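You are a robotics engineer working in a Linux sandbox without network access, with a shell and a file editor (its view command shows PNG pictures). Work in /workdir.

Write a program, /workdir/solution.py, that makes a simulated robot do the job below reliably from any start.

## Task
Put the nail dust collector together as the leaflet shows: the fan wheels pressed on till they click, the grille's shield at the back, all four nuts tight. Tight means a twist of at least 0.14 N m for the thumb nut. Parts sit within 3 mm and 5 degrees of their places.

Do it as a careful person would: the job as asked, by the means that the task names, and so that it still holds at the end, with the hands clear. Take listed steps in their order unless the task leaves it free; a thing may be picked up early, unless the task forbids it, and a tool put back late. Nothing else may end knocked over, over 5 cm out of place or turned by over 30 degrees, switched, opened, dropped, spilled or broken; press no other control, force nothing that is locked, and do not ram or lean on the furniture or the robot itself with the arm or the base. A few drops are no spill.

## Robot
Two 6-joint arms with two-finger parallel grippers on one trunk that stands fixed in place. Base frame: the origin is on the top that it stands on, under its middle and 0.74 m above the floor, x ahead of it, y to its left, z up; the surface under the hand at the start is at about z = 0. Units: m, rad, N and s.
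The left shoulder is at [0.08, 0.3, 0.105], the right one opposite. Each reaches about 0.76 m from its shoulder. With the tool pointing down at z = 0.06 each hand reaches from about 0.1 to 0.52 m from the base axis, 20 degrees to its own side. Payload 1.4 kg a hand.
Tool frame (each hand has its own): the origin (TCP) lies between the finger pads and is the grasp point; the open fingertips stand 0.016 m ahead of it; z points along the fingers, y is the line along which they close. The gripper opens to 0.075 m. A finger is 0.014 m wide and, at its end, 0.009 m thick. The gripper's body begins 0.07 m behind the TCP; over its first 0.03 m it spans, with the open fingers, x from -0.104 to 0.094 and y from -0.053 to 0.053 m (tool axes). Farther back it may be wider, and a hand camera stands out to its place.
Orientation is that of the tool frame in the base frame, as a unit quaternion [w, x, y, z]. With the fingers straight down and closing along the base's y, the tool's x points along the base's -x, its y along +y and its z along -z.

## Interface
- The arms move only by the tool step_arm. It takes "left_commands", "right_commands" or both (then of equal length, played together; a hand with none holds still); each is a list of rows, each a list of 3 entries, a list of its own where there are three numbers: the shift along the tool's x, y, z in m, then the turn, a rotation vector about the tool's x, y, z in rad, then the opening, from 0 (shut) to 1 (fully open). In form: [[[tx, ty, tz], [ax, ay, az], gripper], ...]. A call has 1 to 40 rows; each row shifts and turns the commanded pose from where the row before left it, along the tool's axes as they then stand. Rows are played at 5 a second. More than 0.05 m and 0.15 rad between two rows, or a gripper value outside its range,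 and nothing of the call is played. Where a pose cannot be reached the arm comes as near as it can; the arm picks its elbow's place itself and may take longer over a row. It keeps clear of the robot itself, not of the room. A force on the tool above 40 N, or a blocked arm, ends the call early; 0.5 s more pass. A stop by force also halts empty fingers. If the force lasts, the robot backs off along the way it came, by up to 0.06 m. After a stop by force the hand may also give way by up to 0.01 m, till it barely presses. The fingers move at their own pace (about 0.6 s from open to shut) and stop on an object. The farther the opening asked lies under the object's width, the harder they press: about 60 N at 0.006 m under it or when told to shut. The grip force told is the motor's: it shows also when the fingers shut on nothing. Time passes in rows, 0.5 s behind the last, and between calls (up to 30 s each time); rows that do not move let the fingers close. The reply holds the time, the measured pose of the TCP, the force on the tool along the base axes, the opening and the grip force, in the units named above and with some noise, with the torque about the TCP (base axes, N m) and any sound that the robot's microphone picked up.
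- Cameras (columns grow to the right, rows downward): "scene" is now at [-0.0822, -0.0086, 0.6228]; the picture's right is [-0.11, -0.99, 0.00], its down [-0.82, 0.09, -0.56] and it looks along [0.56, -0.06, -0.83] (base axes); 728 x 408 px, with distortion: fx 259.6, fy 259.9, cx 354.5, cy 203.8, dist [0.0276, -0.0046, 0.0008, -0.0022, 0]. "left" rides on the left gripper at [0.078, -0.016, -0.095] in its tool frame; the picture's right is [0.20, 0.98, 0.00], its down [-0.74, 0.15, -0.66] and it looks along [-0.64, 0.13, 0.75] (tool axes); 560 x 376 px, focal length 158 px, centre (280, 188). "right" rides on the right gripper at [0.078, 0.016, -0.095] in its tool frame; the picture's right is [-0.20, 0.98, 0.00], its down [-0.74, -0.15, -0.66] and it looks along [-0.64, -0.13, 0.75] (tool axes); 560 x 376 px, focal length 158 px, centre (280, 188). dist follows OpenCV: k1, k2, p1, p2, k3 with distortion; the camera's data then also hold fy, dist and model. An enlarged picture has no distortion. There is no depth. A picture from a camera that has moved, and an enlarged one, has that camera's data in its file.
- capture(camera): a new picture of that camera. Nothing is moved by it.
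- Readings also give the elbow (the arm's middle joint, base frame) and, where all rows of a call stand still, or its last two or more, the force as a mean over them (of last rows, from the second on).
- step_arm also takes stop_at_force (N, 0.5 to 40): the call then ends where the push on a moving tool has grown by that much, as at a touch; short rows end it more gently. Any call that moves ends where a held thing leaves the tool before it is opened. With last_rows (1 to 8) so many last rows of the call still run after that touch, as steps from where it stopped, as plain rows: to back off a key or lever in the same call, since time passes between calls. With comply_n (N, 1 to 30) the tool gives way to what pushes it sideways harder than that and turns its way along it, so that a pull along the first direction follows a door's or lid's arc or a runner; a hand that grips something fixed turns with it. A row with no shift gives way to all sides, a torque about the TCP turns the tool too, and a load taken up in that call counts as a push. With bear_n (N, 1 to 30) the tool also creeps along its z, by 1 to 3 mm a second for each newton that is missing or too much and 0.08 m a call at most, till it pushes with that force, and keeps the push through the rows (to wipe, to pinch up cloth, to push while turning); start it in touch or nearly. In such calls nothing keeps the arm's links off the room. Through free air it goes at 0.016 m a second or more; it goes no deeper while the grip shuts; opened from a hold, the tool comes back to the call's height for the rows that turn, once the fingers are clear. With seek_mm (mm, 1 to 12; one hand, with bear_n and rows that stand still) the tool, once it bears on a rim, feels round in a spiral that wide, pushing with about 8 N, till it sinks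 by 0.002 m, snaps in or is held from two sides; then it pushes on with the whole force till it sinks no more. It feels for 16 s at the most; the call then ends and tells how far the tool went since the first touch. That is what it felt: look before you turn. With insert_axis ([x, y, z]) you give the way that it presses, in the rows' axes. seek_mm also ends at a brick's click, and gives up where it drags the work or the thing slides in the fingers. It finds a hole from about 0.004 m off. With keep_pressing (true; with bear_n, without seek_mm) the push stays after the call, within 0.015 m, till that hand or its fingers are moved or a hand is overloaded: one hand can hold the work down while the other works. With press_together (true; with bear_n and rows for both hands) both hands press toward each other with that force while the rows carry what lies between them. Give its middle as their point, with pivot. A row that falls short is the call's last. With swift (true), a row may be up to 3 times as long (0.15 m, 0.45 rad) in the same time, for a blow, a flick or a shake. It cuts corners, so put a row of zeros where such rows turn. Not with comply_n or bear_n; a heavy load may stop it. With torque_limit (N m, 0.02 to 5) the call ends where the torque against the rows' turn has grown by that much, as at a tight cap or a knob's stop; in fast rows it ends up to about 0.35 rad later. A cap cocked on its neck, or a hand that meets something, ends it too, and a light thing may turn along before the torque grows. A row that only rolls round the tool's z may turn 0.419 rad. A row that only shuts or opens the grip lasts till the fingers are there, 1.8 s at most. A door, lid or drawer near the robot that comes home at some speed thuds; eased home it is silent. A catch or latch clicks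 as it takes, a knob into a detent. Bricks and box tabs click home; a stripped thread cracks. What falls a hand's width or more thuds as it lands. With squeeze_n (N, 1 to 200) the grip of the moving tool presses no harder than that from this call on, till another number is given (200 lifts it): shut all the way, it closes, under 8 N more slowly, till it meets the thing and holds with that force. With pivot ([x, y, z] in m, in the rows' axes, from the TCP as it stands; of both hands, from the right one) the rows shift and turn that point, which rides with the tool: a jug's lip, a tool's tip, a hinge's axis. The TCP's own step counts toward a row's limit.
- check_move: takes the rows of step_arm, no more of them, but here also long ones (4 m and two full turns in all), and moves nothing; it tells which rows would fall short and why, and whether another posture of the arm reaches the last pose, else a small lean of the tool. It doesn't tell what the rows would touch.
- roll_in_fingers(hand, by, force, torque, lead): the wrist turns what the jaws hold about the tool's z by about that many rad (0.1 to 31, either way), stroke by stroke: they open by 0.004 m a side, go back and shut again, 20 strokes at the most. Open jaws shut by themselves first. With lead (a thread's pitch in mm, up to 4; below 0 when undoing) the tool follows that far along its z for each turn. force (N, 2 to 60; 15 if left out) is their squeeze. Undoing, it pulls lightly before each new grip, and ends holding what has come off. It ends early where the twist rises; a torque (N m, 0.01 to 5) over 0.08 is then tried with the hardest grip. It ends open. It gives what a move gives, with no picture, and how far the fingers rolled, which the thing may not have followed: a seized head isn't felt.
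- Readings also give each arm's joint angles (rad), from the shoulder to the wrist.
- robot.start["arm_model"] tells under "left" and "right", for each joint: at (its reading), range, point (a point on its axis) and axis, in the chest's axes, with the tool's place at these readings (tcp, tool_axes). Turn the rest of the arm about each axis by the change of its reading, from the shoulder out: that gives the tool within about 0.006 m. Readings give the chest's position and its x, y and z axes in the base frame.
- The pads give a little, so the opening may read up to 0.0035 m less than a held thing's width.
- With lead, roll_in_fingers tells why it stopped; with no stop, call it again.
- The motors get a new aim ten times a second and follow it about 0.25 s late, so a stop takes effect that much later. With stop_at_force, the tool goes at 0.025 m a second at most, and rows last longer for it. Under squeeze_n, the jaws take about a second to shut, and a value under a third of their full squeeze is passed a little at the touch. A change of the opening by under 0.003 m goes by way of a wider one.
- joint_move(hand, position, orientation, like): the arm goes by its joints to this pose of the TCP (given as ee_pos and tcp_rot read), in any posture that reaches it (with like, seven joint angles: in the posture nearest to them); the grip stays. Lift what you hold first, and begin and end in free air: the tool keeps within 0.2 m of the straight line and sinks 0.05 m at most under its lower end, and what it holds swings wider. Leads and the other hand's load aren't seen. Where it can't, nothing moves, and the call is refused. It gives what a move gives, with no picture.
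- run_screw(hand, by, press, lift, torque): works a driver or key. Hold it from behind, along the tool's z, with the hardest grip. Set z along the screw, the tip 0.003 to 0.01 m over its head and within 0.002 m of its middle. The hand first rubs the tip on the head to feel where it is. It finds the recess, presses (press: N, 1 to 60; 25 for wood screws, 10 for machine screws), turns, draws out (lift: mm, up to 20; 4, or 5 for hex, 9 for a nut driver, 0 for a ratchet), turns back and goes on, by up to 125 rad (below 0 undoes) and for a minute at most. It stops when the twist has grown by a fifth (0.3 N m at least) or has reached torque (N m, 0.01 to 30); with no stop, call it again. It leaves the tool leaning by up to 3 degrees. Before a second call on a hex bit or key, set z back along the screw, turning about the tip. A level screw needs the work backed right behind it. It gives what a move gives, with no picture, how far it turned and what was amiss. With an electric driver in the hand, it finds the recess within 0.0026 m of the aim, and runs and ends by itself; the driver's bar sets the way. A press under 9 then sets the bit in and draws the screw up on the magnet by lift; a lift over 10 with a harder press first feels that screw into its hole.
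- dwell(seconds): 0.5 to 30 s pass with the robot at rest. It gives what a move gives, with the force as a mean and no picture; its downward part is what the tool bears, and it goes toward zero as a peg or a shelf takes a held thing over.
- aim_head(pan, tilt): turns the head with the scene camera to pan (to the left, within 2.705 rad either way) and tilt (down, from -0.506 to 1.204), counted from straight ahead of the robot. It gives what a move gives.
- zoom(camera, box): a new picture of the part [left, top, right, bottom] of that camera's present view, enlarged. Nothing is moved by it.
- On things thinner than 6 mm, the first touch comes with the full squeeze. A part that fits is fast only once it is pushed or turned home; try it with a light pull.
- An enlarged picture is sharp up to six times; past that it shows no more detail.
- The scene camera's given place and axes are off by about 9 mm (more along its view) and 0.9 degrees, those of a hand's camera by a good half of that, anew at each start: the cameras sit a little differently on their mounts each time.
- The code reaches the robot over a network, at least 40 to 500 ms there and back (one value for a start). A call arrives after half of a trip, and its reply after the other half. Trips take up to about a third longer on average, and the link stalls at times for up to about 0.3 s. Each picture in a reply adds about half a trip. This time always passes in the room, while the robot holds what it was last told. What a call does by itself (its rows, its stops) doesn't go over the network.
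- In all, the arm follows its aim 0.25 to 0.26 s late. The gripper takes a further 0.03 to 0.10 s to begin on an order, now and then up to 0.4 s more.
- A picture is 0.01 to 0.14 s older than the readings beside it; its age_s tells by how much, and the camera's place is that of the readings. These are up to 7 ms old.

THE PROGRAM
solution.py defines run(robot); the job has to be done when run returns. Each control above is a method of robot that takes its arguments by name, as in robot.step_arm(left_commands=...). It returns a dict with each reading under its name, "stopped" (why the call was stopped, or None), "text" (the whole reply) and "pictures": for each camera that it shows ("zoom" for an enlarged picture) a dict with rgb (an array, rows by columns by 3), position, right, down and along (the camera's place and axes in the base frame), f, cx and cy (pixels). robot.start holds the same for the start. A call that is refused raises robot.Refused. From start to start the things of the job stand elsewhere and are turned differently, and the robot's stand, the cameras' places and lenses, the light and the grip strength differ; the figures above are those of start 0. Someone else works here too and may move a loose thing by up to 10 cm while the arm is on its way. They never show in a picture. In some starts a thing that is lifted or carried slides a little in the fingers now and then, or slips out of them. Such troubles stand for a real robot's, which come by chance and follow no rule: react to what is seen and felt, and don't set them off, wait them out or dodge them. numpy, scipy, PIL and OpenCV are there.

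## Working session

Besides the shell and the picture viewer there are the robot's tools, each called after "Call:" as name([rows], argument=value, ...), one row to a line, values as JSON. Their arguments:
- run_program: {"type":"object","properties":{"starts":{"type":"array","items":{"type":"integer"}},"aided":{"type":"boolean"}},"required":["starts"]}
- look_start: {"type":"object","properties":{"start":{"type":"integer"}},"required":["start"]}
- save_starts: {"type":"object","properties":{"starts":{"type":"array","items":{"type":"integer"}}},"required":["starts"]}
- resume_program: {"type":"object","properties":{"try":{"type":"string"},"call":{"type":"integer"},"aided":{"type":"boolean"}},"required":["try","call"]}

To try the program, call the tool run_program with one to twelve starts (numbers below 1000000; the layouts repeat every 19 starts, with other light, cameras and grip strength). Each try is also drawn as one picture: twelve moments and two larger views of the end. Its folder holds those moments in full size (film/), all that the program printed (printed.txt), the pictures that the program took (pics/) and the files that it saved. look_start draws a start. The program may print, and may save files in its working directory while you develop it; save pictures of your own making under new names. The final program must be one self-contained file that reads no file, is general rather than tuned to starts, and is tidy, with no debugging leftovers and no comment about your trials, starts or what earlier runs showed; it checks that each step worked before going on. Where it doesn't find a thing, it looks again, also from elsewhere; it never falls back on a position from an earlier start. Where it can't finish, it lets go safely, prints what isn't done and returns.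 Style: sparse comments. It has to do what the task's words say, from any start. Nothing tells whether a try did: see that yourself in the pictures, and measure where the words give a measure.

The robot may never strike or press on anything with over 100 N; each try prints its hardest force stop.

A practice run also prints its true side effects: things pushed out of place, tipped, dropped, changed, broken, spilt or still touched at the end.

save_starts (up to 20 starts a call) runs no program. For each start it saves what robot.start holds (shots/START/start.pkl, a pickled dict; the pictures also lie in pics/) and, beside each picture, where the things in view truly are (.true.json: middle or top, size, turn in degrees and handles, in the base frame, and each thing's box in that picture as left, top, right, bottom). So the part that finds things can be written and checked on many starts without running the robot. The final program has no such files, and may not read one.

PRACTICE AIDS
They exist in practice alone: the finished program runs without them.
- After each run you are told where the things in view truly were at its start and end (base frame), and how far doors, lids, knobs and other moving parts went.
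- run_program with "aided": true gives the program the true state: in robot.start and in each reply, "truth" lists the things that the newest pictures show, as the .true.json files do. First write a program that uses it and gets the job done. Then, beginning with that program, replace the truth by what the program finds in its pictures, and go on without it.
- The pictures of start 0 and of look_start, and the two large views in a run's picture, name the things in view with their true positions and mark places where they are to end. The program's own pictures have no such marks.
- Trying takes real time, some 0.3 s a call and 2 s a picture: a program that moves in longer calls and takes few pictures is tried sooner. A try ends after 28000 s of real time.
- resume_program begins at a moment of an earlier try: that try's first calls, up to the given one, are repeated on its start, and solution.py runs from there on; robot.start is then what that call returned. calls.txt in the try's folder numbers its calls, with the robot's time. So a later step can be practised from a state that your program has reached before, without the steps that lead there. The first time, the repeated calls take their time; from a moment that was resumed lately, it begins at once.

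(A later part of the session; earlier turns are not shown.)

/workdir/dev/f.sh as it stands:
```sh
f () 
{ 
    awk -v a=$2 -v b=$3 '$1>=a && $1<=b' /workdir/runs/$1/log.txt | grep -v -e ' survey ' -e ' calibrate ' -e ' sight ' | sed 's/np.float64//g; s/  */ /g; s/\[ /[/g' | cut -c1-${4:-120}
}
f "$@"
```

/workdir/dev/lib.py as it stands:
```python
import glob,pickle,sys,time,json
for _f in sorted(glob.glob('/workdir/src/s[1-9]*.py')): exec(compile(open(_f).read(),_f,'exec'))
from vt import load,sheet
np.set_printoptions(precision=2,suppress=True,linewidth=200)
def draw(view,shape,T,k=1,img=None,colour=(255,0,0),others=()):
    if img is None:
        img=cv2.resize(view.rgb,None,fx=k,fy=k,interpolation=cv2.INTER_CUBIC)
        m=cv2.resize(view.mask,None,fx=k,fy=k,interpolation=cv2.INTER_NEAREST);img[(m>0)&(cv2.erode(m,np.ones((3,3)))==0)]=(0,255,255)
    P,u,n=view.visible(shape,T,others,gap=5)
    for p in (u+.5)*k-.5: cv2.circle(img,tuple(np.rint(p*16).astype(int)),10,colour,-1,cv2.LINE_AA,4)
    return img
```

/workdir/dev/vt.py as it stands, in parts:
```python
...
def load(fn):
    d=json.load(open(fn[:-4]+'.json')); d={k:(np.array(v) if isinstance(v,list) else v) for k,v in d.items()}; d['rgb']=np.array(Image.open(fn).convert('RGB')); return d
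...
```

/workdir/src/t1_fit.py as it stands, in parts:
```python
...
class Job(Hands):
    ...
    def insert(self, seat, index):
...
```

Call:
run_program(starts=[76,79,80,82,73,74,75,78,83,85,88,77], aided=true)

```text
start 76: the program ran to its end; ended at 813 s after 420 calls; force stops 0; side effects: none; picture: runs/043_start76/film.png
truly, at the start (base frame, m): dust collector case middle [0.462, -0.209, 0.041], turned 126.0 degrees; fan motor middle [0.199, 0.094, 0.014], turned -146.0 degrees; pleated filter middle [0.559, -0.426, 0.011], turned 159.0 degrees; fan motor middle [0.414, -0.035, 0.014], turned -135.0 degrees; pleated filter middle [0.664, -0.529, 0.011], turned -85.0 degrees; fan guard middle [0.527, -0.61, 0.011], turned 111.0 degrees; top grille middle [0.3, -0.36, 0.014], turned 141.0 degrees; wrist rest middle [0.699, -0.346, 0.018], turned -41.0 degrees; fan wheel middle [0.222, -0.117, 0.008], turned -24.0 degrees; fan wheel middle [0.022, -0.155, 0.008], turned -162.0 degrees; thumb nut middle [0.325, -0.113, 0.008], turned 148.0 degrees; thumb nut middle [0.347, -0.068, 0.008], turned 141.0 degrees; thumb nut middle [0.302, -0.003, 0.008], turned -36.0 degrees; thumb nut middle [0.202, -0.018, 0.008], turned -24.0 degrees; bamboo tray middle [0.252, 0.426, 0.015], turned 45.0 degrees; dust collector leaflet middle [0.198, -0.566, 0.133], turned 130.0 degrees
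truly, at the end (base frame, m): dust collector case middle [0.32, -0.122, 0.041], turned 125.0 degrees; fan motor middle [0.199, 0.094, 0.014], turned -146.0 degrees; pleated filter middle [0.559, -0.426, 0.011], turned 159.0 degrees; fan motor middle [0.414, -0.035, 0.014], turned -135.0 degrees; pleated filter middle [0.664, -0.529, 0.011], turned -85.0 degrees; fan guard middle [0.527, -0.61, 0.011], turned 111.0 degrees; top grille middle [0.291, -0.285, 0.049], turned 143.0 degrees; wrist rest middle [0.699, -0.346, 0.018], turned -41.0 degrees; fan wheel middle [0.436, -0.469, 0.008], turned -111.0 degrees; fan wheel middle [0.022, -0.155, 0.008], turned -162.0 degrees; thumb nut middle [0.46, -0.399, 0.008], turned 13.0 degrees; thumb nut middle [0.201, 0.024, 0.008], turned -175.0 degrees; thumb nut middle [0.244, 0.069, 0.008], turned -80.0 degrees; thumb nut middle [0.202, -0.018, 0.008], turned -24.0 degrees; bamboo tray middle [0.252, 0.426, 0.015], turned 45.0 degrees
Trying again: dropped for a test
Trying again: the grille is not where it was
Trying again: no grille is in sight
Trying again: no grille is in sight
Trying again: the fingers missed the grille
Trying again: the grille is not where it was
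Not done: grille 1, rest 1, nut 1

start 79: the program ran to its end; ended at 796 s after 469 calls; force stops 0; side effects: none; picture: runs/043_start79/film.png
truly, at the start (base frame, m): dust collector case middle [0.529, -0.285, 0.041], turned 146.0 degrees; fan motor middle [0.243, 0.053, 0.014], turned -135.0 degrees; pleated filter middle [0.593, -0.497, 0.011], turned 135.0 degrees; fan motor middle [0.265, -0.099, 0.014], turned 34.0 degrees; pleated filter middle [0.687, -0.575, 0.011], turned 94.0 degrees; fan guard middle [0.537, -0.699, 0.011], turned -3.0 degrees; top grille middle [0.371, -0.415, 0.014], turned 152.0 degrees; wrist rest middle [0.74, -0.429, 0.018], turned -36.0 degrees; fan wheel middle [0.292, -0.178, 0.008], turned 49.0 degrees; fan wheel middle [0.191, -0.235, 0.008], turned 115.0 degrees; thumb nut middle [0.429, -0.101, 0.008], turned -160.0 degrees; thumb nut middle [0.357, -0.127, 0.008], turned -96.0 degrees; thumb nut middle [0.254, -0.033, 0.008], turned -1.0 degrees; thumb nut middle [0.302, 0.06, 0.008], turned -150.0 degrees; bamboo tray middle [0.323, 0.356, 0.015], turned 45.0 degrees; dust collector leaflet middle [0.206, -0.545, 0.133], turned 132.0 degrees
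truly, at the end (base frame, m): dust collector case middle [0.214, -0.076, 0.041], turned 157.0 degrees; fan motor middle [0.243, 0.053, 0.014], turned -135.0 degrees; pleated filter middle [0.466, -0.283, 0.011], turned 61.0 degrees; fan motor middle [0.345, -0.254, 0.014], turned 34.0 degrees; pleated filter middle [0.687, -0.575, 0.011], turned 94.0 degrees; fan guard middle [0.23, -0.11, 0.078], turned -19.0 degrees; top grille middle [0.323, -0.351, 0.014], turned 150.0 degrees; wrist rest middle [0.74, -0.429, 0.018], turned -36.0 degrees; fan wheel middle [0.391, -0.185, 0.008], turned 49.0 degrees; fan wheel middle [0.191, -0.235, 0.008], turned 115.0 degrees; thumb nut middle [0.429, -0.101, 0.008], turned -160.0 degrees; thumb nut middle [0.357, -0.127, 0.008], turned -96.0 degrees; thumb nut middle [0.188, 0.114, 0.008], turned 44.0 degrees; thumb nut middle [0.302, 0.06, 0.008], turned -150.0 degrees; bamboo tray middle [0.323, 0.356, 0.015], turned 45.0 degrees
Trying again: dropped for a test
Trying again: the guard does not stay in place
Trying again: the guard is not where it was
Trying again: the fingers missed the guard
Trying again: the guard is not where it was
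Trying again: the guard does not stay in place
Not done: guard 1, filter 1, filter 2

start 80: the program ran to its end; ended at 950 s after 738 calls; force stops 0; side effects: dc nut3 on the floor; picture: runs/043_start80/film.png
truly, at the start (base frame, m): dust collector case middle [0.461, -0.188, 0.041], turned 130.0 degrees; fan motor middle [0.155, -0.123, 0.014], turned -17.0 degrees; pleated filter middle [0.543, -0.391, 0.011], turned -160.0 degrees; fan motor middle [0.08, -0.149, 0.014], turned -118.0 degrees; pleated filter middle [0.651, -0.527, 0.011], turned -152.0 degrees; fan guard middle [0.47, -0.523, 0.011], turned -35.0 degrees; top grille middle [0.308, -0.373, 0.014], turned 132.0 degrees; wrist rest middle [0.713, -0.387, 0.018], turned 152.0 degrees; fan wheel middle [0.201, -0.213, 0.008], turned -135.0 degrees; fan wheel middle [0.267, -0.107, 0.008], turned 37.0 degrees; thumb nut middle [0.367, -0.026, 0.008], turned 163.0 degrees; thumb nut middle [0.34, 0.017, 0.008], turned 134.0 degrees; thumb nut middle [0.337, -0.074, 0.008], turned -140.0 degrees; thumb nut middle [0.188, 0.023, 0.008], turned 50.0 degrees; bamboo tray middle [0.252, 0.426, 0.015], turned 45.0 degrees; dust collector leaflet middle [0.197, -0.565, 0.133], turned 130.0 degrees
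truly, at the end (base frame, m): dust collector case middle [0.365, -0.159, 0.041], turned 127.0 degrees; fan motor middle [0.155, -0.123, 0.014], turned -17.0 degrees; pleated filter middle [0.543, -0.391, 0.011], turned -160.0 degrees; fan motor middle [0.08, -0.149, 0.014], turned -118.0 degrees; pleated filter middle [0.651, -0.527, 0.011], turned -152.0 degrees; fan guard middle [0.47, -0.523, 0.011], turned -35.0 degrees; top grille middle [0.342, -0.176, 0.081], turned 127.0 degrees; wrist rest middle [0.713, -0.387, 0.018], turned 152.0 degrees; fan wheel middle [0.201, -0.213, 0.008], turned -135.0 degrees; fan wheel middle [0.25, 0.017, 0.008], turned 39.0 degrees; thumb nut middle [0.384, -0.206, 0.078], turned 63.0 degrees; thumb nut middle [0.372, -0.277, 0.083], turned 50.0 degrees; thumb nut middle [0.429, -0.233, 0.083], turned 89.0 degrees; bamboo tray middle [0.252, 0.426, 0.015], turned 45.0 degrees
Trying again: dropped for a test
Trying again: the nut is not where it was
Trying again: dropped for a test
Trying again: the nut is not where it was
Trying again: dropped for a test
Trying again: the nut is not where it was
Trying again: the nut is not where it was
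Trying again: the nut is not where it was
Trying again: the nut is not where it was
Trying again: the nut is not where it was
Not done: nut 3, nut 4

start 82: the program ran to its end; ended at 1252 s after 892 calls; force stops 0; side effects: dc motor0 is still touched; picture: runs/043_start82/film.png
truly, at the start (base frame, m): dust collector case middle [0.546, -0.279, 0.041], turned 142.0 degrees; fan motor middle [0.339, -0.228, 0.014], turned 154.0 degrees; fan motor middle [0.268, -0.21, 0.014], turned -57.0 degrees; pleated filter middle [0.534, -0.533, 0.011], turned 49.0 degrees; fan guard middle [0.562, -0.698, 0.011], turned 25.0 degrees; top grille middle [0.371, -0.426, 0.014], turned 146.0 degrees; wrist rest middle [0.756, -0.564, 0.018], turned 92.0 degrees; fan wheel middle [0.209, -0.328, 0.008], turned 145.0 degrees; fan wheel middle [0.132, -0.116, 0.008], turned 110.0 degrees; thumb nut middle [0.464, -0.134, 0.008], turned 174.0 degrees; thumb nut middle [0.374, -0.183, 0.008], turned 75.0 degrees; thumb nut middle [0.349, -0.083, 0.008], turned 41.0 degrees; thumb nut middle [0.27, -0.044, 0.008], turned 110.0 degrees; bamboo tray middle [0.323, 0.356, 0.015], turned 45.0 degrees; dust collector leaflet middle [0.228, -0.588, 0.133], turned 134.0 degrees
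truly, at the end (base frame, m): dust collector case middle [0.277, -0.043, 0.041], turned 141.0 degrees; fan motor middle [0.298, -0.09, 0.052], turned 97.0 degrees; pleated filter middle [0.662, -0.446, 0.011], turned 125.0 degrees; fan motor middle [0.293, -0.088, 0.023], turned -145.0 degrees; top grille middle [0.371, -0.426, 0.014], turned 146.0 degrees; wrist rest middle [0.756, -0.564, 0.018], turned 92.0 degrees; fan wheel middle [0.209, -0.328, 0.008], turned 145.0 degrees; fan wheel middle [0.132, -0.116, 0.008], turned 110.0 degrees; thumb nut middle [0.374, -0.183, 0.008], turned 75.0 degrees; thumb nut middle [0.373, -0.3, 0.008], turned -92.0 degrees; thumb nut middle [0.292, -0.266, 0.008], turned 110.0 degrees; bamboo tray middle [0.323, 0.356, 0.015], turned 45.0 degrees
Trying again: dropped for a test
Trying again: the motor is not where it was
Trying again: the motor did not go in
Trying again: the motor did not go in

start 73: the program ran to its end; ended at 611 s after 400 calls; force stops 0; side effects: none; picture: runs/043_start73/film.png
truly, at the start (base frame, m): dust collector case middle [0.538, -0.288, 0.041], turned -138.0 degrees; fan motor middle [0.464, -0.183, 0.014], turned -55.0 degrees; pleated filter middle [0.636, -0.51, 0.011], turned -27.0 degrees; fan motor middle [0.257, -0.109, 0.014], turned -3.0 degrees; pleated filter middle [0.741, -0.655, 0.011], turned -137.0 degrees; fan guard middle [0.516, -0.742, 0.011], turned -83.0 degrees; top grille middle [0.397, -0.466, 0.014], turned 122.0 degrees; wrist rest middle [0.746, -0.404, 0.018], turned 140.0 degrees; fan wheel middle [0.187, -0.298, 0.008], turned 151.0 degrees; fan wheel middle [0.116, -0.185, 0.008], turned -117.0 degrees; thumb nut middle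 [0.335, -0.12, 0.008], turned 156.0 degrees; thumb nut middle [0.398, -0.119, 0.008], turned 0.0 degrees; thumb nut middle [0.444, -0.058, 0.008], turned -28.0 degrees; thumb nut middle [0.153, -0.112, 0.008], turned -179.0 degrees; bamboo tray middle [0.323, 0.356, 0.015], turned 45.0 degrees; dust collector leaflet middle [0.224, -0.56, 0.133], turned 135.0 degrees
truly, at the end (base frame, m): dust collector case middle [0.252, -0.027, 0.041], turned 146.0 degrees; fan motor middle [0.464, -0.183, 0.014], turned -55.0 degrees; pleated filter middle [0.636, -0.51, 0.011], turned -27.0 degrees; fan motor middle [0.305, -0.215, 0.016], turned 77.0 degrees; pleated filter middle [0.741, -0.655, 0.011], turned -137.0 degrees; fan guard middle [0.235, -0.052, 0.053], turned -34.0 degrees; top grille middle [0.491, -0.294, 0.014], turned -160.0 degrees; wrist rest middle [0.746, -0.404, 0.018], turned 140.0 degrees; fan wheel middle [0.187, -0.298, 0.008], turned 151.0 degrees; fan wheel middle [0.116, -0.185, 0.008], turned -117.0 degrees; thumb nut middle [0.33, -0.264, 0.008], turned 124.0 degrees; thumb nut middle [0.398, -0.119, 0.008], turned 0.0 degrees; thumb nut middle [0.444, -0.058, 0.008], turned -28.0 degrees; thumb nut middle [0.332, -0.322, 0.008], turned 91.0 degrees; bamboo tray middle [0.323, 0.356, 0.015], turned 45.0 degrees
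Trying again: the arm was stopped: stopped in row 6 (right hand): the held thing left the tool; the commanded pose is now the measured one
Trying again: dropped for a test
Trying again: the fingers missed the guard
Trying again: the fingers missed the guard
Trying again: the fingers missed the guard
Trying again: the fingers missed the guard
Trying again: the fingers missed the guard
Not done: guard 1, filter 1, filter 2

start 74: the program ran to its end; ended at 758 s after 507 calls; force stops 0; side effects: none; picture: runs/043_start74/film.png
truly, at the start (base frame, m): dust collector case middle [0.555, -0.28, 0.041], turned -44.0 degrees; fan motor middle [0.347, -0.239, 0.014], turned -19.0 degrees; pleated filter middle [0.611, -0.485, 0.011], turned 144.0 degrees; fan motor middle [0.264, 0.062, 0.014], turned -173.0 degrees; pleated filter middle [0.722, -0.597, 0.011], turned -37.0 degrees; fan guard middle [0.584, -0.678, 0.011], turned 137.0 degrees; top grille middle [0.399, -0.463, 0.014], turned 134.0 degrees; wrist rest middle [0.723, -0.44, 0.018], turned 140.0 degrees; fan wheel middle [0.247, -0.321, 0.008], turned 160.0 degrees; fan wheel middle [0.182, -0.206, 0.008], turned 158.0 degrees; thumb nut middle [0.433, -0.179, 0.008], turned 4.0 degrees; thumb nut middle [0.356, -0.095, 0.008], turned 30.0 degrees; thumb nut middle [0.405, -0.132, 0.008], turned 144.0 degrees; thumb nut middle [0.366, -0.024, 0.008], turned 82.0 degrees; bamboo tray middle [0.323, 0.356, 0.015], turned 45.0 degrees; dust collector leaflet middle [0.205, -0.556, 0.133], turned 125.0 degrees
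truly, at the end (base frame, m): dust collector case middle [0.231, -0.097, 0.041], turned -40.0 degrees; fan motor middle [0.224, -0.049, 0.019], turned 160.0 degrees; pleated filter middle [0.611, -0.485, 0.011], turned 144.0 degrees; fan motor middle [0.197, -0.029, 0.028], turned -176.0 degrees; pleated filter middle [0.722, -0.597, 0.011], turned -37.0 degrees; fan guard middle [0.584, -0.678, 0.011], turned 137.0 degrees; top grille middle [0.399, -0.463, 0.014], turned 134.0 degrees; wrist rest middle [0.723, -0.44, 0.018], turned 140.0 degrees; fan wheel middle [0.247, -0.321, 0.008], turned 160.0 degrees; fan wheel middle [0.369, -0.301, 0.008], turned 159.0 degrees; thumb nut middle [0.433, -0.179, 0.008], turned 4.0 degrees; thumb nut middle [0.43, -0.346, 0.008], turned -60.0 degrees; thumb nut middle [0.405, -0.132, 0.008], turned 144.0 degrees; thumb nut middle [0.366, -0.024, 0.008], turned 82.0 degrees; bamboo tray middle [0.323, 0.356, 0.015], turned 45.0 degrees
Trying again: dropped for a test
Trying again: the motor is not where it was
Trying again: the motor did not go in
Trying again: the motor cannot be set down there
Trying again: no motor is in sight
Trying again: no motor is in sight
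Not done: motor 1, motor 2, wheel 1, wheel 2

start 75: the program ran to its end; ended at 818 s after 558 calls; force stops 0; side effects: none; picture: runs/043_start75/film.png
truly, at the start (base frame, m): dust collector case middle [0.475, -0.272, 0.041], turned 136.0 degrees; fan motor middle [0.233, -0.043, 0.014], turned -86.0 degrees; pleated filter middle [0.604, -0.419, 0.011], turned -92.0 degrees; fan motor middle [0.343, -0.08, 0.014], turned -175.0 degrees; pleated filter middle [0.715, -0.522, 0.011], turned 147.0 degrees; fan guard middle [0.555, -0.591, 0.011], turned 134.0 degrees; top grille middle [0.363, -0.386, 0.014], turned 135.0 degrees; wrist rest middle [0.738, -0.402, 0.018], turned 133.0 degrees; fan wheel middle [0.244, -0.233, 0.008], turned 164.0 degrees; fan wheel middle [0.146, -0.16, 0.008], turned 115.0 degrees; thumb nut middle [0.435, -0.096, 0.008], turned -134.0 degrees; thumb nut middle [0.377, -0.14, 0.008], turned 65.0 degrees; thumb nut middle [0.395, -0.052, 0.008], turned -142.0 degrees; thumb nut middle [0.105, -0.063, 0.008], turned 100.0 degrees; bamboo tray middle [0.288, 0.391, 0.015], turned 45.0 degrees; dust collector leaflet middle [0.294, -0.578, 0.133], turned 140.0 degrees
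truly, at the end (base frame, m): dust collector case middle [0.253, -0.029, 0.041], turned 146.0 degrees; fan motor middle [0.129, 0.138, 0.014], turned -130.0 degrees; pleated filter middle [0.604, -0.419, 0.011], turned -92.0 degrees; fan motor middle [0.488, -0.108, 0.014], turned -177.0 degrees; pleated filter middle [0.715, -0.522, 0.011], turned 147.0 degrees; fan guard middle [0.555, -0.591, 0.011], turned 134.0 degrees; top grille middle [0.237, -0.053, 0.081], turned 146.0 degrees; wrist rest middle [0.738, -0.402, 0.018], turned 133.0 degrees; fan wheel middle [0.244, -0.233, 0.008], turned 164.0 degrees; fan wheel middle [0.146, -0.16, 0.008], turned 115.0 degrees; thumb nut middle [0.435, -0.096, 0.008], turned -134.0 degrees; thumb nut middle [0.34, -0.211, 0.011], turned 13.0 degrees; thumb nut middle [0.072, 0.106, 0.008], turned -179.0 degrees; thumb nut middle [0.338, -0.079, 0.083], turned 87.0 degrees; bamboo tray middle [0.288, 0.391, 0.015], turned 45.0 degrees
Trying again: the motor slipped out
Trying again: dropped for a test
Trying again: dropped for a test
Trying again: the fingers missed the nut
Trying again: the fingers missed the nut
Trying again: the fingers missed the nut
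Trying again: the nut did not go in
Trying again: the fingers missed the nut
Not done: nut 2, nut 3, nut 4

start 78: the program ran to its end; ended at 1250 s after 647 calls; force stops 0; side effects: dc nut3 on the floor; dc nut1 is still touched; picture: runs/043_start78/film.png
truly, at the start (base frame, m): dust collector case middle [0.486, -0.269, 0.041], turned 143.0 degrees; fan motor middle [0.291, 0.009, 0.014], turned -33.0 degrees; pleated filter middle [0.548, -0.476, 0.011], turned 134.0 degrees; fan motor middle [0.264, -0.107, 0.014], turned -133.0 degrees; pleated filter middle [0.657, -0.524, 0.011], turned 145.0 degrees; fan guard middle [0.486, -0.584, 0.011], turned -54.0 degrees; top grille middle [0.317, -0.406, 0.014], turned 141.0 degrees; wrist rest middle [0.713, -0.428, 0.018], turned 135.0 degrees; fan wheel middle [0.19, -0.23, 0.008], turned -34.0 degrees; fan wheel middle [0.063, -0.103, 0.008], turned -21.0 degrees; thumb nut middle [0.348, -0.121, 0.008], turned -135.0 degrees; thumb nut middle [0.403, -0.017, 0.008], turned 113.0 degrees; thumb nut middle [0.231, -0.154, 0.008], turned -58.0 degrees; thumb nut middle [0.171, -0.094, 0.008], turned 83.0 degrees; bamboo tray middle [0.288, 0.391, 0.015], turned 45.0 degrees; dust collector leaflet middle [0.242, -0.609, 0.133], turned 132.0 degrees
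truly, at the end (base frame, m): dust collector case middle [0.389, -0.181, 0.041], turned 111.0 degrees; fan motor middle [0.291, 0.009, 0.014], turned -33.0 degrees; fan motor middle [0.208, -0.032, 0.014], turned -132.0 degrees; pleated filter middle [0.657, -0.524, 0.011], turned 145.0 degrees; fan guard middle [0.486, -0.584, 0.011], turned -54.0 degrees; top grille middle [0.363, -0.191, 0.081], turned 111.0 degrees; wrist rest middle [0.713, -0.428, 0.018], turned 135.0 degrees; fan wheel middle [0.19, -0.23, 0.008], turned -34.0 degrees; fan wheel middle [0.063, -0.103, 0.008], turned -21.0 degrees; thumb nut middle [0.358, -0.089, 0.094], turned 76.0 degrees; thumb nut middle [0.43, -0.27, 0.083], turned 157.0 degrees; bamboo tray middle [0.288, 0.391, 0.015], turned 45.0 degrees
Trying again: dropped for a test
Trying again: the nut is not where it was
Trying again: dropped for a test
Trying again: dropped for a test
Trying again: the nut is not where it was
Trying again: the nut did not go in
Trying again: the nut did not go in

start 83: the program ran to its end; ended at 331 s after 227 calls; force stops 0; side effects: none; picture: runs/043_start83/film.png
truly, at the start (base frame, m): dust collector case middle [0.457, -0.222, 0.041], turned 135.0 degrees; fan motor middle [0.353, -0.077, 0.014], turned 26.0 degrees; pleated filter middle [0.55, -0.402, 0.011], turned 95.0 degrees; fan motor middle [0.081, -0.128, 0.014], turned -100.0 degrees; pleated filter middle [0.642, -0.491, 0.011], turned -137.0 degrees; fan guard middle [0.496, -0.557, 0.011], turned 130.0 degrees; top grille middle [0.337, -0.39, 0.014], turned 138.0 degrees; wrist rest middle [0.708, -0.358, 0.018], turned 145.0 degrees; fan wheel middle [0.202, -0.255, 0.008], turned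 -92.0 degrees; fan wheel middle [0.232, -0.044, 0.008], turned 146.0 degrees; thumb nut middle [0.41, -0.038, 0.008], turned -77.0 degrees; thumb nut middle [0.369, -0.002, 0.008], turned -5.0 degrees; thumb nut middle [0.195, 0.03, 0.008], turned 167.0 degrees; thumb nut middle [0.298, 0.06, 0.008], turned -170.0 degrees; bamboo tray middle [0.252, 0.426, 0.015], turned 45.0 degrees; dust collector leaflet middle [0.255, -0.587, 0.133], turned 138.0 degrees
truly, at the end (base frame, m): dust collector case middle [0.321, -0.12, 0.041], turned 136.0 degrees; fan motor middle [0.247, 0.09, 0.014], turned 26.0 degrees; pleated filter middle [0.55, -0.402, 0.011], turned 95.0 degrees; fan motor middle [0.081, -0.128, 0.014], turned -100.0 degrees; pleated filter middle [0.642, -0.491, 0.011], turned -137.0 degrees; fan guard middle [0.496, -0.557, 0.011], turned 130.0 degrees; top grille middle [0.299, -0.143, 0.095], turned 136.0 degrees; wrist rest middle [0.708, -0.358, 0.018], turned 145.0 degrees; fan wheel middle [0.202, -0.255, 0.008], turned -92.0 degrees; fan wheel middle [0.175, 0.116, 0.008], turned -170.0 degrees; thumb nut middle [0.41, -0.038, 0.008], turned -77.0 degrees; thumb nut middle [0.369, -0.002, 0.008], turned -5.0 degrees; thumb nut middle [0.195, 0.03, 0.008], turned 167.0 degrees; thumb nut middle [0.298, 0.06, 0.008], turned -170.0 degrees; bamboo tray middle [0.252, 0.426, 0.015], turned 45.0 degrees
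Trying again: dropped for a test
Trying again: the case is not in sight
Trying again: the case is not in sight
Trying again: the case is not in sight
Trying again: the case is not in sight
Trying again: the case is not in sight
Not done: grille 1, rest 1, nut 1

start 85: the program ran to its end; ended at 732 s after 603 calls; force stops 0; side effects: none; picture: runs/043_start85/film.png
truly, at the start (base frame, m): dust collector case middle [0.46, -0.202, 0.041], turned 135.0 degrees; fan motor middle [0.323, -0.098, 0.014], turned 157.0 degrees; pleated filter middle [0.563, -0.407, 0.011], turned 132.0 degrees; fan motor middle [0.212, 0.036, 0.014], turned -167.0 degrees; pleated filter middle [0.431, -0.486, 0.011], turned -36.0 degrees; fan guard middle [0.555, -0.597, 0.011], turned 112.0 degrees; top grille middle [0.305, -0.361, 0.014], turned 142.0 degrees; wrist rest middle [0.701, -0.38, 0.018], turned -25.0 degrees; fan wheel middle [0.196, -0.152, 0.008], turned 1.0 degrees; fan wheel middle [0.074, -0.113, 0.008], turned -117.0 degrees; thumb nut middle [0.42, -0.042, 0.008], turned 62.0 degrees; thumb nut middle [0.341, -0.022, 0.008], turned 27.0 degrees; thumb nut middle [0.238, -0.017, 0.008], turned -145.0 degrees; thumb nut middle [0.286, 0.021, 0.008], turned 145.0 degrees; bamboo tray middle [0.252, 0.426, 0.015], turned 45.0 degrees; dust collector leaflet middle [0.212, -0.586, 0.133], turned 136.0 degrees
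truly, at the end (base frame, m): dust collector case middle [0.364, -0.126, 0.041], turned 119.0 degrees; fan motor middle [0.359, -0.178, 0.021], turned 41.0 degrees; pleated filter middle [0.563, -0.407, 0.011], turned 132.0 degrees; fan motor middle [0.317, -0.102, 0.021], turned -76.0 degrees; pleated filter middle [0.431, -0.486, 0.011], turned -36.0 degrees; fan guard middle [0.555, -0.597, 0.011], turned 112.0 degrees; top grille middle [0.305, -0.361, 0.014], turned 142.0 degrees; wrist rest middle [0.701, -0.38, 0.018], turned -25.0 degrees; fan wheel middle [0.196, -0.152, 0.008], turned 1.0 degrees; fan wheel middle [0.074, -0.113, 0.008], turned -117.0 degrees; thumb nut middle [0.459, -0.401, 0.008], turned -27.0 degrees; thumb nut middle [0.255, 0.08, 0.008], turned 28.0 degrees; thumb nut middle [0.238, -0.017, 0.008], turned -145.0 degrees; thumb nut middle [0.286, 0.021, 0.008], turned 145.0 degrees; bamboo tray middle [0.252, 0.426, 0.015], turned 45.0 degrees
Trying again: dropped for a test
Trying again: the motor is not where it was
Trying again: no motor is in sight
Trying again: no motor is in sight
Trying again: no motor is in sight
Trying again: no motor is in sight
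Trying again: no motor is in sight
Trying again: no motor is in sight
Not done: motor 2, wheel 1, wheel 2

start 88: the program ran to its end; ended at 868 s after 531 calls; force stops 0; side effects: none; picture: runs/043_start88/film.png
truly, at the start (base frame, m): dust collector case middle [0.491, -0.278, 0.041], turned 130.0 degrees; fan motor middle [0.332, -0.036, 0.014], turned -11.0 degrees; pleated filter middle [0.498, -0.528, 0.011], turned -71.0 degrees; fan motor middle [0.563, -0.149, 0.014], turned -74.0 degrees; pleated filter middle [0.672, -0.54, 0.011], turned 147.0 degrees; fan guard middle [0.585, -0.693, 0.011], turned -139.0 degrees; top grille middle [0.366, -0.4, 0.014], turned 137.0 degrees; wrist rest middle [0.702, -0.4, 0.018], turned 136.0 degrees; fan wheel middle [0.214, -0.234, 0.008], turned 28.0 degrees; fan wheel middle [0.09, -0.144, 0.008], turned -34.0 degrees; thumb nut middle [0.295, -0.21, 0.008], turned 33.0 degrees; thumb nut middle [0.34, -0.168, 0.008], turned 171.0 degrees; thumb nut middle [0.395, -0.111, 0.008], turned 31.0 degrees; thumb nut middle [0.232, -0.146, 0.008], turned -137.0 degrees; bamboo tray middle [0.323, 0.356, 0.015], turned 45.0 degrees; dust collector leaflet middle [0.237, -0.573, 0.133], turned 139.0 degrees
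truly, at the end (base frame, m): dust collector case middle [0.263, -0.014, 0.041], turned 145.0 degrees; fan motor middle [0.433, -0.096, 0.014], turned -12.0 degrees; pleated filter middle [0.498, -0.528, 0.011], turned -71.0 degrees; fan motor middle [0.563, -0.149, 0.014], turned -74.0 degrees; pleated filter middle [0.672, -0.54, 0.011], turned 147.0 degrees; fan guard middle [0.585, -0.693, 0.011], turned -139.0 degrees; top grille middle [0.246, -0.037, 0.081], turned 145.0 degrees; wrist rest middle [0.702, -0.4, 0.018], turned 136.0 degrees; fan wheel middle [0.214, -0.234, 0.008], turned 28.0 degrees; fan wheel middle [0.09, -0.144, 0.008], turned -34.0 degrees; thumb nut middle [0.403, -0.093, 0.011], turned -81.0 degrees; thumb nut middle [0.305, -0.124, 0.083], turned 40.0 degrees; thumb nut middle [0.347, -0.065, 0.083], turned 61.0 degrees; bamboo tray middle [0.323, 0.356, 0.015], turned 45.0 degrees
Trying again: dropped for a test
Trying again: dropped for a test
Trying again: the nut is not where it was
Trying again: the fingers do not get round the nut
Trying again: the nut is out of reach
Trying again: the nut is not where it was
Trying again: the nut is not where it was
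Trying again: the nut is out of reach
Trying again: the nut is not where it was
Trying again: the nut is not where it was
Not done: nut 3, nut 4

start 77: the program ran to its end; ended at 816 s after 511 calls; force stops 0; side effects: none; picture: runs/043_start77/film.png
truly, at the start (base frame, m): dust collector case middle [0.48, -0.216, 0.041], turned 142.0 degrees; pleated filter middle [0.565, -0.407, 0.011], turned 146.0 degrees; fan motor middle [0.332, -0.06, 0.014], turned 15.0 degrees; pleated filter middle [0.656, -0.507, 0.011], turned -151.0 degrees; fan guard middle [0.518, -0.565, 0.011], turned 131.0 degrees; top grille middle [0.345, -0.354, 0.014], turned 137.0 degrees; wrist rest middle [0.683, -0.349, 0.018], turned -55.0 degrees; fan wheel middle [0.171, -0.205, 0.008], turned 132.0 degrees; fan wheel middle [0.099, -0.039, 0.008], turned 136.0 degrees; thumb nut middle [0.39, -0.093, 0.008], turned 75.0 degrees; thumb nut middle [0.282, -0.213, 0.008], turned 42.0 degrees; thumb nut middle [0.304, 0.033, 0.008], turned 163.0 degrees; thumb nut middle [0.18, -0.008, 0.008], turned 98.0 degrees; bamboo tray middle [0.252, 0.426, 0.015], turned 45.0 degrees; dust collector leaflet middle [0.249, -0.604, 0.133], turned 134.0 degrees
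truly, at the end (base frame, m): dust collector case middle [0.319, -0.085, 0.041], turned 141.0 degrees; fan motor middle [0.143, -0.325, 0.014], turned -25.0 degrees; pleated filter middle [0.334, -0.135, 0.056], turned -39.0 degrees; fan motor middle [0.19, 0.069, 0.014], turned 64.0 degrees; pleated filter middle [0.265, -0.081, 0.056], turned -39.0 degrees; fan guard middle [0.3, -0.108, 0.053], turned -39.0 degrees; top grille middle [0.345, -0.354, 0.014], turned 137.0 degrees; wrist rest middle [0.683, -0.349, 0.018], turned -55.0 degrees; fan wheel middle [0.171, -0.205, 0.008], turned 132.0 degrees; fan wheel middle [0.099, -0.039, 0.008], turned 136.0 degrees; thumb nut middle [0.233, 0.098, 0.008], turned -60.0 degrees; thumb nut middle [0.282, -0.213, 0.008], turned 42.0 degrees; thumb nut middle [0.154, 0.122, 0.008], turned -62.0 degrees; thumb nut middle [0.18, -0.008, 0.008], turned 98.0 degrees; bamboo tray middle [0.252, 0.426, 0.015], turned 45.0 degrees
Trying again: the motor slipped out
Trying again: dropped for a test
Trying again: dropped for a test
Trying again: dropped for a test
Trying again: the fingers do not get round the filter
Done.
```

```bash
cd /workdir; cp -al runs/043_* keep/; for s in 73 75 77; do n=$(grep -m1 TROUBLE runs/043_start$s/log.txt | cut -d' ' -f1); echo "== $s"; bash dev/f.sh 043_start$s $((n-14)) $((n+32)) 130; done; cat > dev/u14.py <<'EOF'
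import os,sys,re; os.chdir('/workdir'); sys.path.insert(0,'dev')
from st import *
for run,n0 in [a.split(':') for a in sys.argv[1:]]:
    log,_=pickle.load(open(f'runs/{run}/log.pkl','rb'));print('==',run)
    for n,name,k,r in log:
        if int(n0)-6<=n<=int(n0)+1 and 'right_ee_pos' in r:
            print(n,name,len(k.get('right_commands',[])),round(r['clock'],1),np.array(r['right_ee_pos'])*1000,r['right_finger_gap'],r['right_grip_force'],(r.get('stopped') or '')[:60],re.findall('heard: (.*)',r['text']))
EOF
python3 dev/u14.py $(for s in 73 75 77; do echo 043_start$s:$(grep -m1 TROUBLE runs/043_start$s/log.txt | cut -d' ' -f1); done) 042_start58:386 042_start69:987 040_start35:416
```

```text
== 73
44 66s measure case 0.71 [-4. 18.7 -0.3 0.1 0.1 0.4] #6
44 66s case place 0.33 55 145 ['motor', 'nut'] 1.5 
45 66s stow motor 2.2 [257.2 -107. ] [390.9 -186.1] 
49 81s measure motor 0.82 [1.6 -0.5 -1.3 0.2 -0.3 -0.4] #7
52 85s at grasp motor 1.0 [-0.8 -0.3 1.2 -0.1 -0.1 0. ] [0.2 -0.2 -0.6 0.5 0.4 0.6] 
53 87s grip 29.9 56.8 [-0.8 -0. 1.2 -0. -0.1 0. ] 
56 90s STOPPED step_arm stopped in row 6 (right hand): the held thing left the tool; the commanded pose is now the measured one 
56 90s TROUBLE the arm was stopped: stopped in row 6 (right hand): the held thing left the tool; the commanded pose is now the mea
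69 102s measure case 0.71 [-0.4 0.8 -0.7 -0. 0. 0. ] #8
== 75
59 92s put [-2.5 -3. 5.6 0.4 0.6 0.4] 
63 96s stow motor 6.5 [342.6 -78.8] [493.7 -481.1] 
67 100s measure motor 0.78 [4.3 0.9 -0.8 0.4 -0.6 -0.2] #8
70 105s at grasp motor 1.1 [2. -0.1 0.3 -0.1 -0.1 -0.4] [0.4 -0.7 -0.3 0.5 0.6 0.4] 
71 106s grip 30.4 55.6 [2.6 -0. 0.6 -0. 0.1 -0. ] 
72 108s TROUBLE the motor slipped out 
85 119s measure case 0.72 [-0.1 0. -0.1 0.1 -0. -0. ] #9
== 77
44 67s measure case 0.69 [-3. 2.1 0.2 0. 0. -0.4] #6
44 67s case place 0.33 40 142 ['motor', 'nut', 'nut'] 1.3 
45 67s stow motor 2.7 [327.7 -60.7] [187.6 68.5] 
49 85s measure motor 0.83 [4.6 0.7 -2.2 0.2 -0.6 -0.3] #7
52 90s at grasp motor 0.6 [-1.1 0.6 -0.6 -0.2 -0.4 -0.2] [0.4 -0.6 -0.5 0.6 0.7 0.6] 
53 92s grip 30.0 52.5 [-0.7 -0. 0.7 -0. -0.2 -0. ] 
54 94s STOPPED step_arm stopped in row 4 (right hand): the held thing left the tool; the commanded pose is now the measured one 
54 94s TROUBLE the motor slipped out 
67 106s measure case 0.68 [-0.1 -0.1 -0.1 -0. 0. 0. ] #8
== 043_start73
50 step_arm 2 82.3 [259.1 -98.7  57. ] 0.0539 0.0  []
51 step_arm 6 84.1 [ 256.3 -103.1   37.9] 0.0539 0.1  []
52 step_arm 3 85.4 [ 254.2 -105.1   27.3] 0.0539 0.0  []
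53 step_arm 1 86.6 [ 254.4 -105.2   27.3] 0.0299 56.8  []
54 step_arm 4 88.1 [ 250.9 -108.3   47.4] 0.0299 57.0  []
56 step_arm 6 90.5 [ 384.4 -176.    60. ] 0.0002 41.9 stopped in row 6 (right hand): the held thing left the tool; []
57 step_arm 1 91.9 [ 384.3 -175.7   60. ] 0.0063 0.1  []
== 043_start75
66 step_arm 2 100.5 [334.9 -65.6  77. ] 0.0544 0.0  []
68 step_arm 2 101.8 [342.7 -59.7  64. ] 0.0544 0.1  []
69 step_arm 6 103.6 [340.9 -66.2  44.7] 0.0544 0.0  []
70 step_arm 3 104.8 [339.1 -67.8  33. ] 0.0544 0.0  []
71 step_arm 1 106.3 [338.7 -68.1  32.5] 0.0304 55.6  []
72 step_arm 3 107.7 [336.2 -70.8  52. ] 0.0205 0.0  []
73 step_arm 1 108.7 [336.4 -70.6  53.7] 0.0263 0.1  []
== 043_start77
48 step_arm 2 84.9 [328.9 -57.5  78.2] 0.0544 0.0  []
50 step_arm 2 86.6 [337.2 -53.1  62.5] 0.0544 0.0  []
51 step_arm 6 88.6 [334.6 -58.7  37.1] 0.0544 0.0  []
52 step_arm 3 90.1 [333.5 -59.7  26.3] 0.0544 0.2  []
53 step_arm 1 91.8 [333.8 -60.4  25.2] 0.03 52.5  []
54 step_arm 4 94.2 [329.3 -63.8  47.3] 0.0001 39.9 stopped in row 4 (right hand): the held thing left the tool; []
55 step_arm 1 95.4 [329.2 -63.7  47.4] 0.0062 0.1  []
== 042_start58
380 step_arm 6 427.9 [ 49.2 -64.7  28.7] 0.0448 0.1  []
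381 step_arm 3 429.1 [ 45.3 -63.8  27.5] 0.0447 0.2  []
382 step_arm 1 430.6 [ 43.9 -64.3  27.3] 0.0221 53.0  []
383 step_arm 4 431.9 [ 43.4 -71.2  46.3] 0.0221 53.3  []
386 step_arm 20 441.2 [ 53.5 -69.5  87.8] 0.0001 33.8 stopped in row 4 (right hand): the held thing left the tool; []
387 step_arm 1 442.5 [ 53.3 -69.5  87.9] 0.0059 0.1  []
== 042_start69
981 step_arm 6 1845.7 [ 501.2 -389.6   57.4] 0.0682 0.0  []
982 step_arm 4 1847.2 [ 498.8 -389.4   40.2] 0.0682 0.0  []
983 step_arm 1 1849.0 [ 497.8 -389.1   37.6] 0.045 51.0  []
984 step_arm 3 1850.3 [ 496.9 -388.6   62.3] 0.045 51.1  []
987 step_arm 25 1854.1 [ 474.9 -229.8  102.8] 0.0 38.3 stopped in row 11 (right hand): the held thing left the tool []
988 step_arm 1 1855.6 [ 475.9 -230.9  103.1] 0.0062 0.0  []
== 040_start35
410 step_arm 6 652.1 [ 463.9 -519.4   44.8] 0.028 0.1  []
411 step_arm 3 653.5 [ 462.9 -518.8   34.7] 0.028 0.0  []
412 step_arm 1 654.6 [ 462.9 -518.6   34.4] 0.0047 56.6  []
413 step_arm 3 656.0 [ 460.4 -517.5   50.1] 0.0047 56.9  []
416 step_arm 23 660.0 [ 477.6 -301.2  101.7] 0.0001 43.9 stopped in row 10 (right hand): the held thing left the tool []
417 step_arm 1 661.6 [ 477.6 -303.3  101.9] 0.0057 0.1  []
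```

```bash
cd /workdir; bash dev/f.sh 043_start73 56 400 130 | head -70; python3 - <<'EOF'
import pickle
log,_=pickle.load(open('/workdir/runs/043_start73/log.pkl','rb'))
last=None
for n,name,k,r in log:
    for t in r.get('truth',[]):
        if 'motor' in t['name'] and abs(t['centre'][0]-.464)>.01 and (t['centre'],t['yaw'])!=last:
            last=t['centre'],t['yaw'];print(n,t['centre'],t['yaw'],t.get('foot_top_z'))
EOF
```

```text
56 90s STOPPED step_arm stopped in row 6 (right hand): the held thing left the tool; the commanded pose is now the measured one 
56 90s TROUBLE the arm was stopped: stopped in row 6 (right hand): the held thing left the tool; the commanded pose is now the mea
69 102s measure case 0.71 [-0.4 0.8 -0.7 -0. 0. 0. ] #8
94 142s measure case 0.72 [-0.3 1.1 -1. -0. 0.1 0.1] #12
94 142s case place 0.33 55 145 ['nut'] 1.5 
95 142s stow nut 2.0 [347.3 -109.2] [327.6 -264.3] 
99 162s measure nut 0.66 [-1.3 -0.9 3.3 -0.3 -0. -0.3] #13
102 166s at grasp nut 0.8 [-0.4 0.7 0. -0.5 -0.3 0. ] [0.3 -0.7 -0.2 0.2 0.5 0.5] 
103 167s grip 20.5 57.3 [-0. 0. 1.3 -0. 0. 0. ] 
108 173s put [2.6 0.7 0.1 -0. -0.8 0. ] 
121 185s measure case 0.68 [-0. 0. -0. -0. -0. -0.] #14
121 185s case place 0.33 55 145 ['nut'] 1.5 
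130 185s stow nut 2.6 [153.6 -107.5] [329.1 -321.8] 
134 207s measure nut 0.62 [-0.9 -3.6 4. -0.7 -0.1 -0.5] #15
137 211s at grasp nut 0.4 [0.1 -0.7 1.8 -0.1 0.3 0. ] [0.3 -0.6 -0.2 0.1 0.4 0.6] 
138 212s grip 20.6 56.7 [0.3 -0. 2.4 -0. 0.5 0. ] 
143 220s put [0.4 2.7 -1.2 0.5 -0.4 0.4] 
156 232s measure case 0.67 [0. -0.1 -0. -0. 0. 0. ] #16
156 232s case place 0.33 55 145 [] 1.5 
160 249s measure case 0.73 [0.1 0.1 0.3 -0.1 -0.1 -0. ] #17
163 254s at grasp case 1.2 [0.5 -0.6 -1.7 0.2 -0.4 -0.1] [0.3 -1.2 0.4 -0.2 0.5 0.4] 
164 255s grip 9.8 57.3 [1. -0. -0.8 -0. -0.3 0. ] 
167 265s carried [-0.1 -5.3 21.5 -1.1 -0.3 0.1] 9.799999999999999 
196 296s measure case 0.74 [2.6 -2.1 2.8 -0.1 -0.3 0. ] #21
196 296s CHECKPOINT 0 
196 296s bring guard inf [((14.0), None), ((6.6), 'grille'), ((13.3), 'filter')] [0. 0.2 -0. ] 
197 296s stow grille 3.5 [394.3 -468.8] [490. -295.6] 
201 314s measure grille 0.79 [1.6 -1.9 -1.6 0.3 0.3 -0.1] #22
205 322s at grasp grille 0.6 [-0.3 -0.8 1.3 0.1 -0. -0.1] [0.2 -0.8 -0.4 0.2 0.4 0.4] 
206 323s grip 3.0 57.0 [-0.3 -0. 1.7 0. 0. -0. ] 
211 330s put [-2. 0.3 -0.9 0.5 0.6 -0.2] 
214 334s bring guard inf [((4.6), None)] [0. 0.2 -0. ] 
218 339s measure guard 0.61 [-0.2 -7.9 2.4 -0.9 -0.2 0.9] #23
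220 342s pressed [-1.4 2.3 -6.4] 
221 350s dragged [21. 239.1 -0. ] [22.4 243. -0. ] 
224 352s measure guard 0.65 [-1.1 -0.2 1.9 0.2 0.5 -0.8] #24
224 352s fetch guard [534.2 -501.1] [(2.4)] 
228 356s measure guard 0.82 [-3.8 -0.3 0.3 -0.1 0.1 0.1] #25
231 361s at grasp guard 0.8 [0.7 -1.3 1.7 -0.1 0. -0. ] [0.1 -0.5 -0.9 0.6 0.3 0.4] 
232 362s grip 4.7 56.9 [1.3 -0. 2.7 -0. 0.3 0. ] 
234 363s held 1 0.88 [0.6 -0.1 -1.5 -0.4 -0.7 -0.1] #26
234 363s turn 0.0 
236 369s DROP guard [-1.8 29.3 99. ] [238.9 -52.5 99. ] 
239 372s TROUBLE dropped for a test 
252 382s measure case 0.6 [0.1 0.1 0.1 0.1 -0.1 0. ] #27
256 399s fallen guard 0.74 [236.1 -53.2 66.5] 3 #28
257 399s stow guard 3.7 [236.1 -53.2] [377.2 -447.9] 
261 406s fallen guard 0.72 [237.2 -52.7 65.5] 1 #29
264 412s at grasp guard 0.5 [0.6 -0.4 2.4 -0.1 0.1 -0.2] [0.1 -0.7 -0.1 0.2 0.2 0.2] 
265 414s grip 0.2 44.1 [0.6 -0. 2.8 -0. 0.2 -0. ] 
265 414s TROUBLE the fingers missed the guard 
278 425s measure case 0.6 [-0.2 -0.1 -0.1 0. 0. -0. ] #30
282 440s fallen guard 0.62 [255.5 -65.6 65.8] 1 #31
283 440s stow guard 3.6 [255.5 -65.6] [377.2 -447.9] 
287 448s fallen guard 0.64 [240.1 -54.1 64. ] 3 #32
288 448s stow guard 3.7 [240.1 -54.1] [377.2 -447.9] 
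292 453s fallen guard 0.75 [237.4 -52.4 65.8] 1 #33
295 459s at grasp guard 0.2 [0.1 0.1 1.2 -0.1 -0.1 -0.2] [0.3 -0.6 -0.4 0.5 0.4 0.4] 
296 460s grip 0.0 43.7 [0.2 -0. 1.3 -0. -0.1 -0. ] 
296 460s TROUBLE the fingers missed the guard 
309 472s measure case 0.61 [-0.1 -0.1 -0.1 -0. 0.1 -0. ] #34
313 488s fallen guard 0.61 [247.5 -54.6 87.2] 11 #35
314 488s stow guard 3.7 [247.5 -54.6] [377.2 -447.9] 
318 497s fallen guard 0.49 [240.5 -61.7 73.1] 13 #36
319 497s stow guard 4.7 [240.5 -61.7] [377.2 -447.9] 
323 502s fallen guard 0.52 [227.9 -64.2 81.6] 15 #37
324 502s stow guard 4.3 [227.9 -64.2] [377.2 -447.9] 
328 506s fallen guard 0.68 [238.5 -54.5 65.3] 3 #38
329 506s stow guard 3.7 [238.5 -54.5] [377.2 -447.9] 
333 511s fallen guard 0.75 [237.5 -53.1 65.6] 1 #39
1 [0.257, -0.109, 0.014] -3.0 [0.0, 0.028]
53 [0.258, -0.11, 0.014] -3.0 [0.0, 0.028]
54 [0.254, -0.113, 0.034] -3.0 [0.019, 0.048]
56 [0.307, -0.206, 0.016] 77.0 [-0.004, 0.036]
57 [0.305, -0.215, 0.016] 77.0 [-0.007, 0.039]
```

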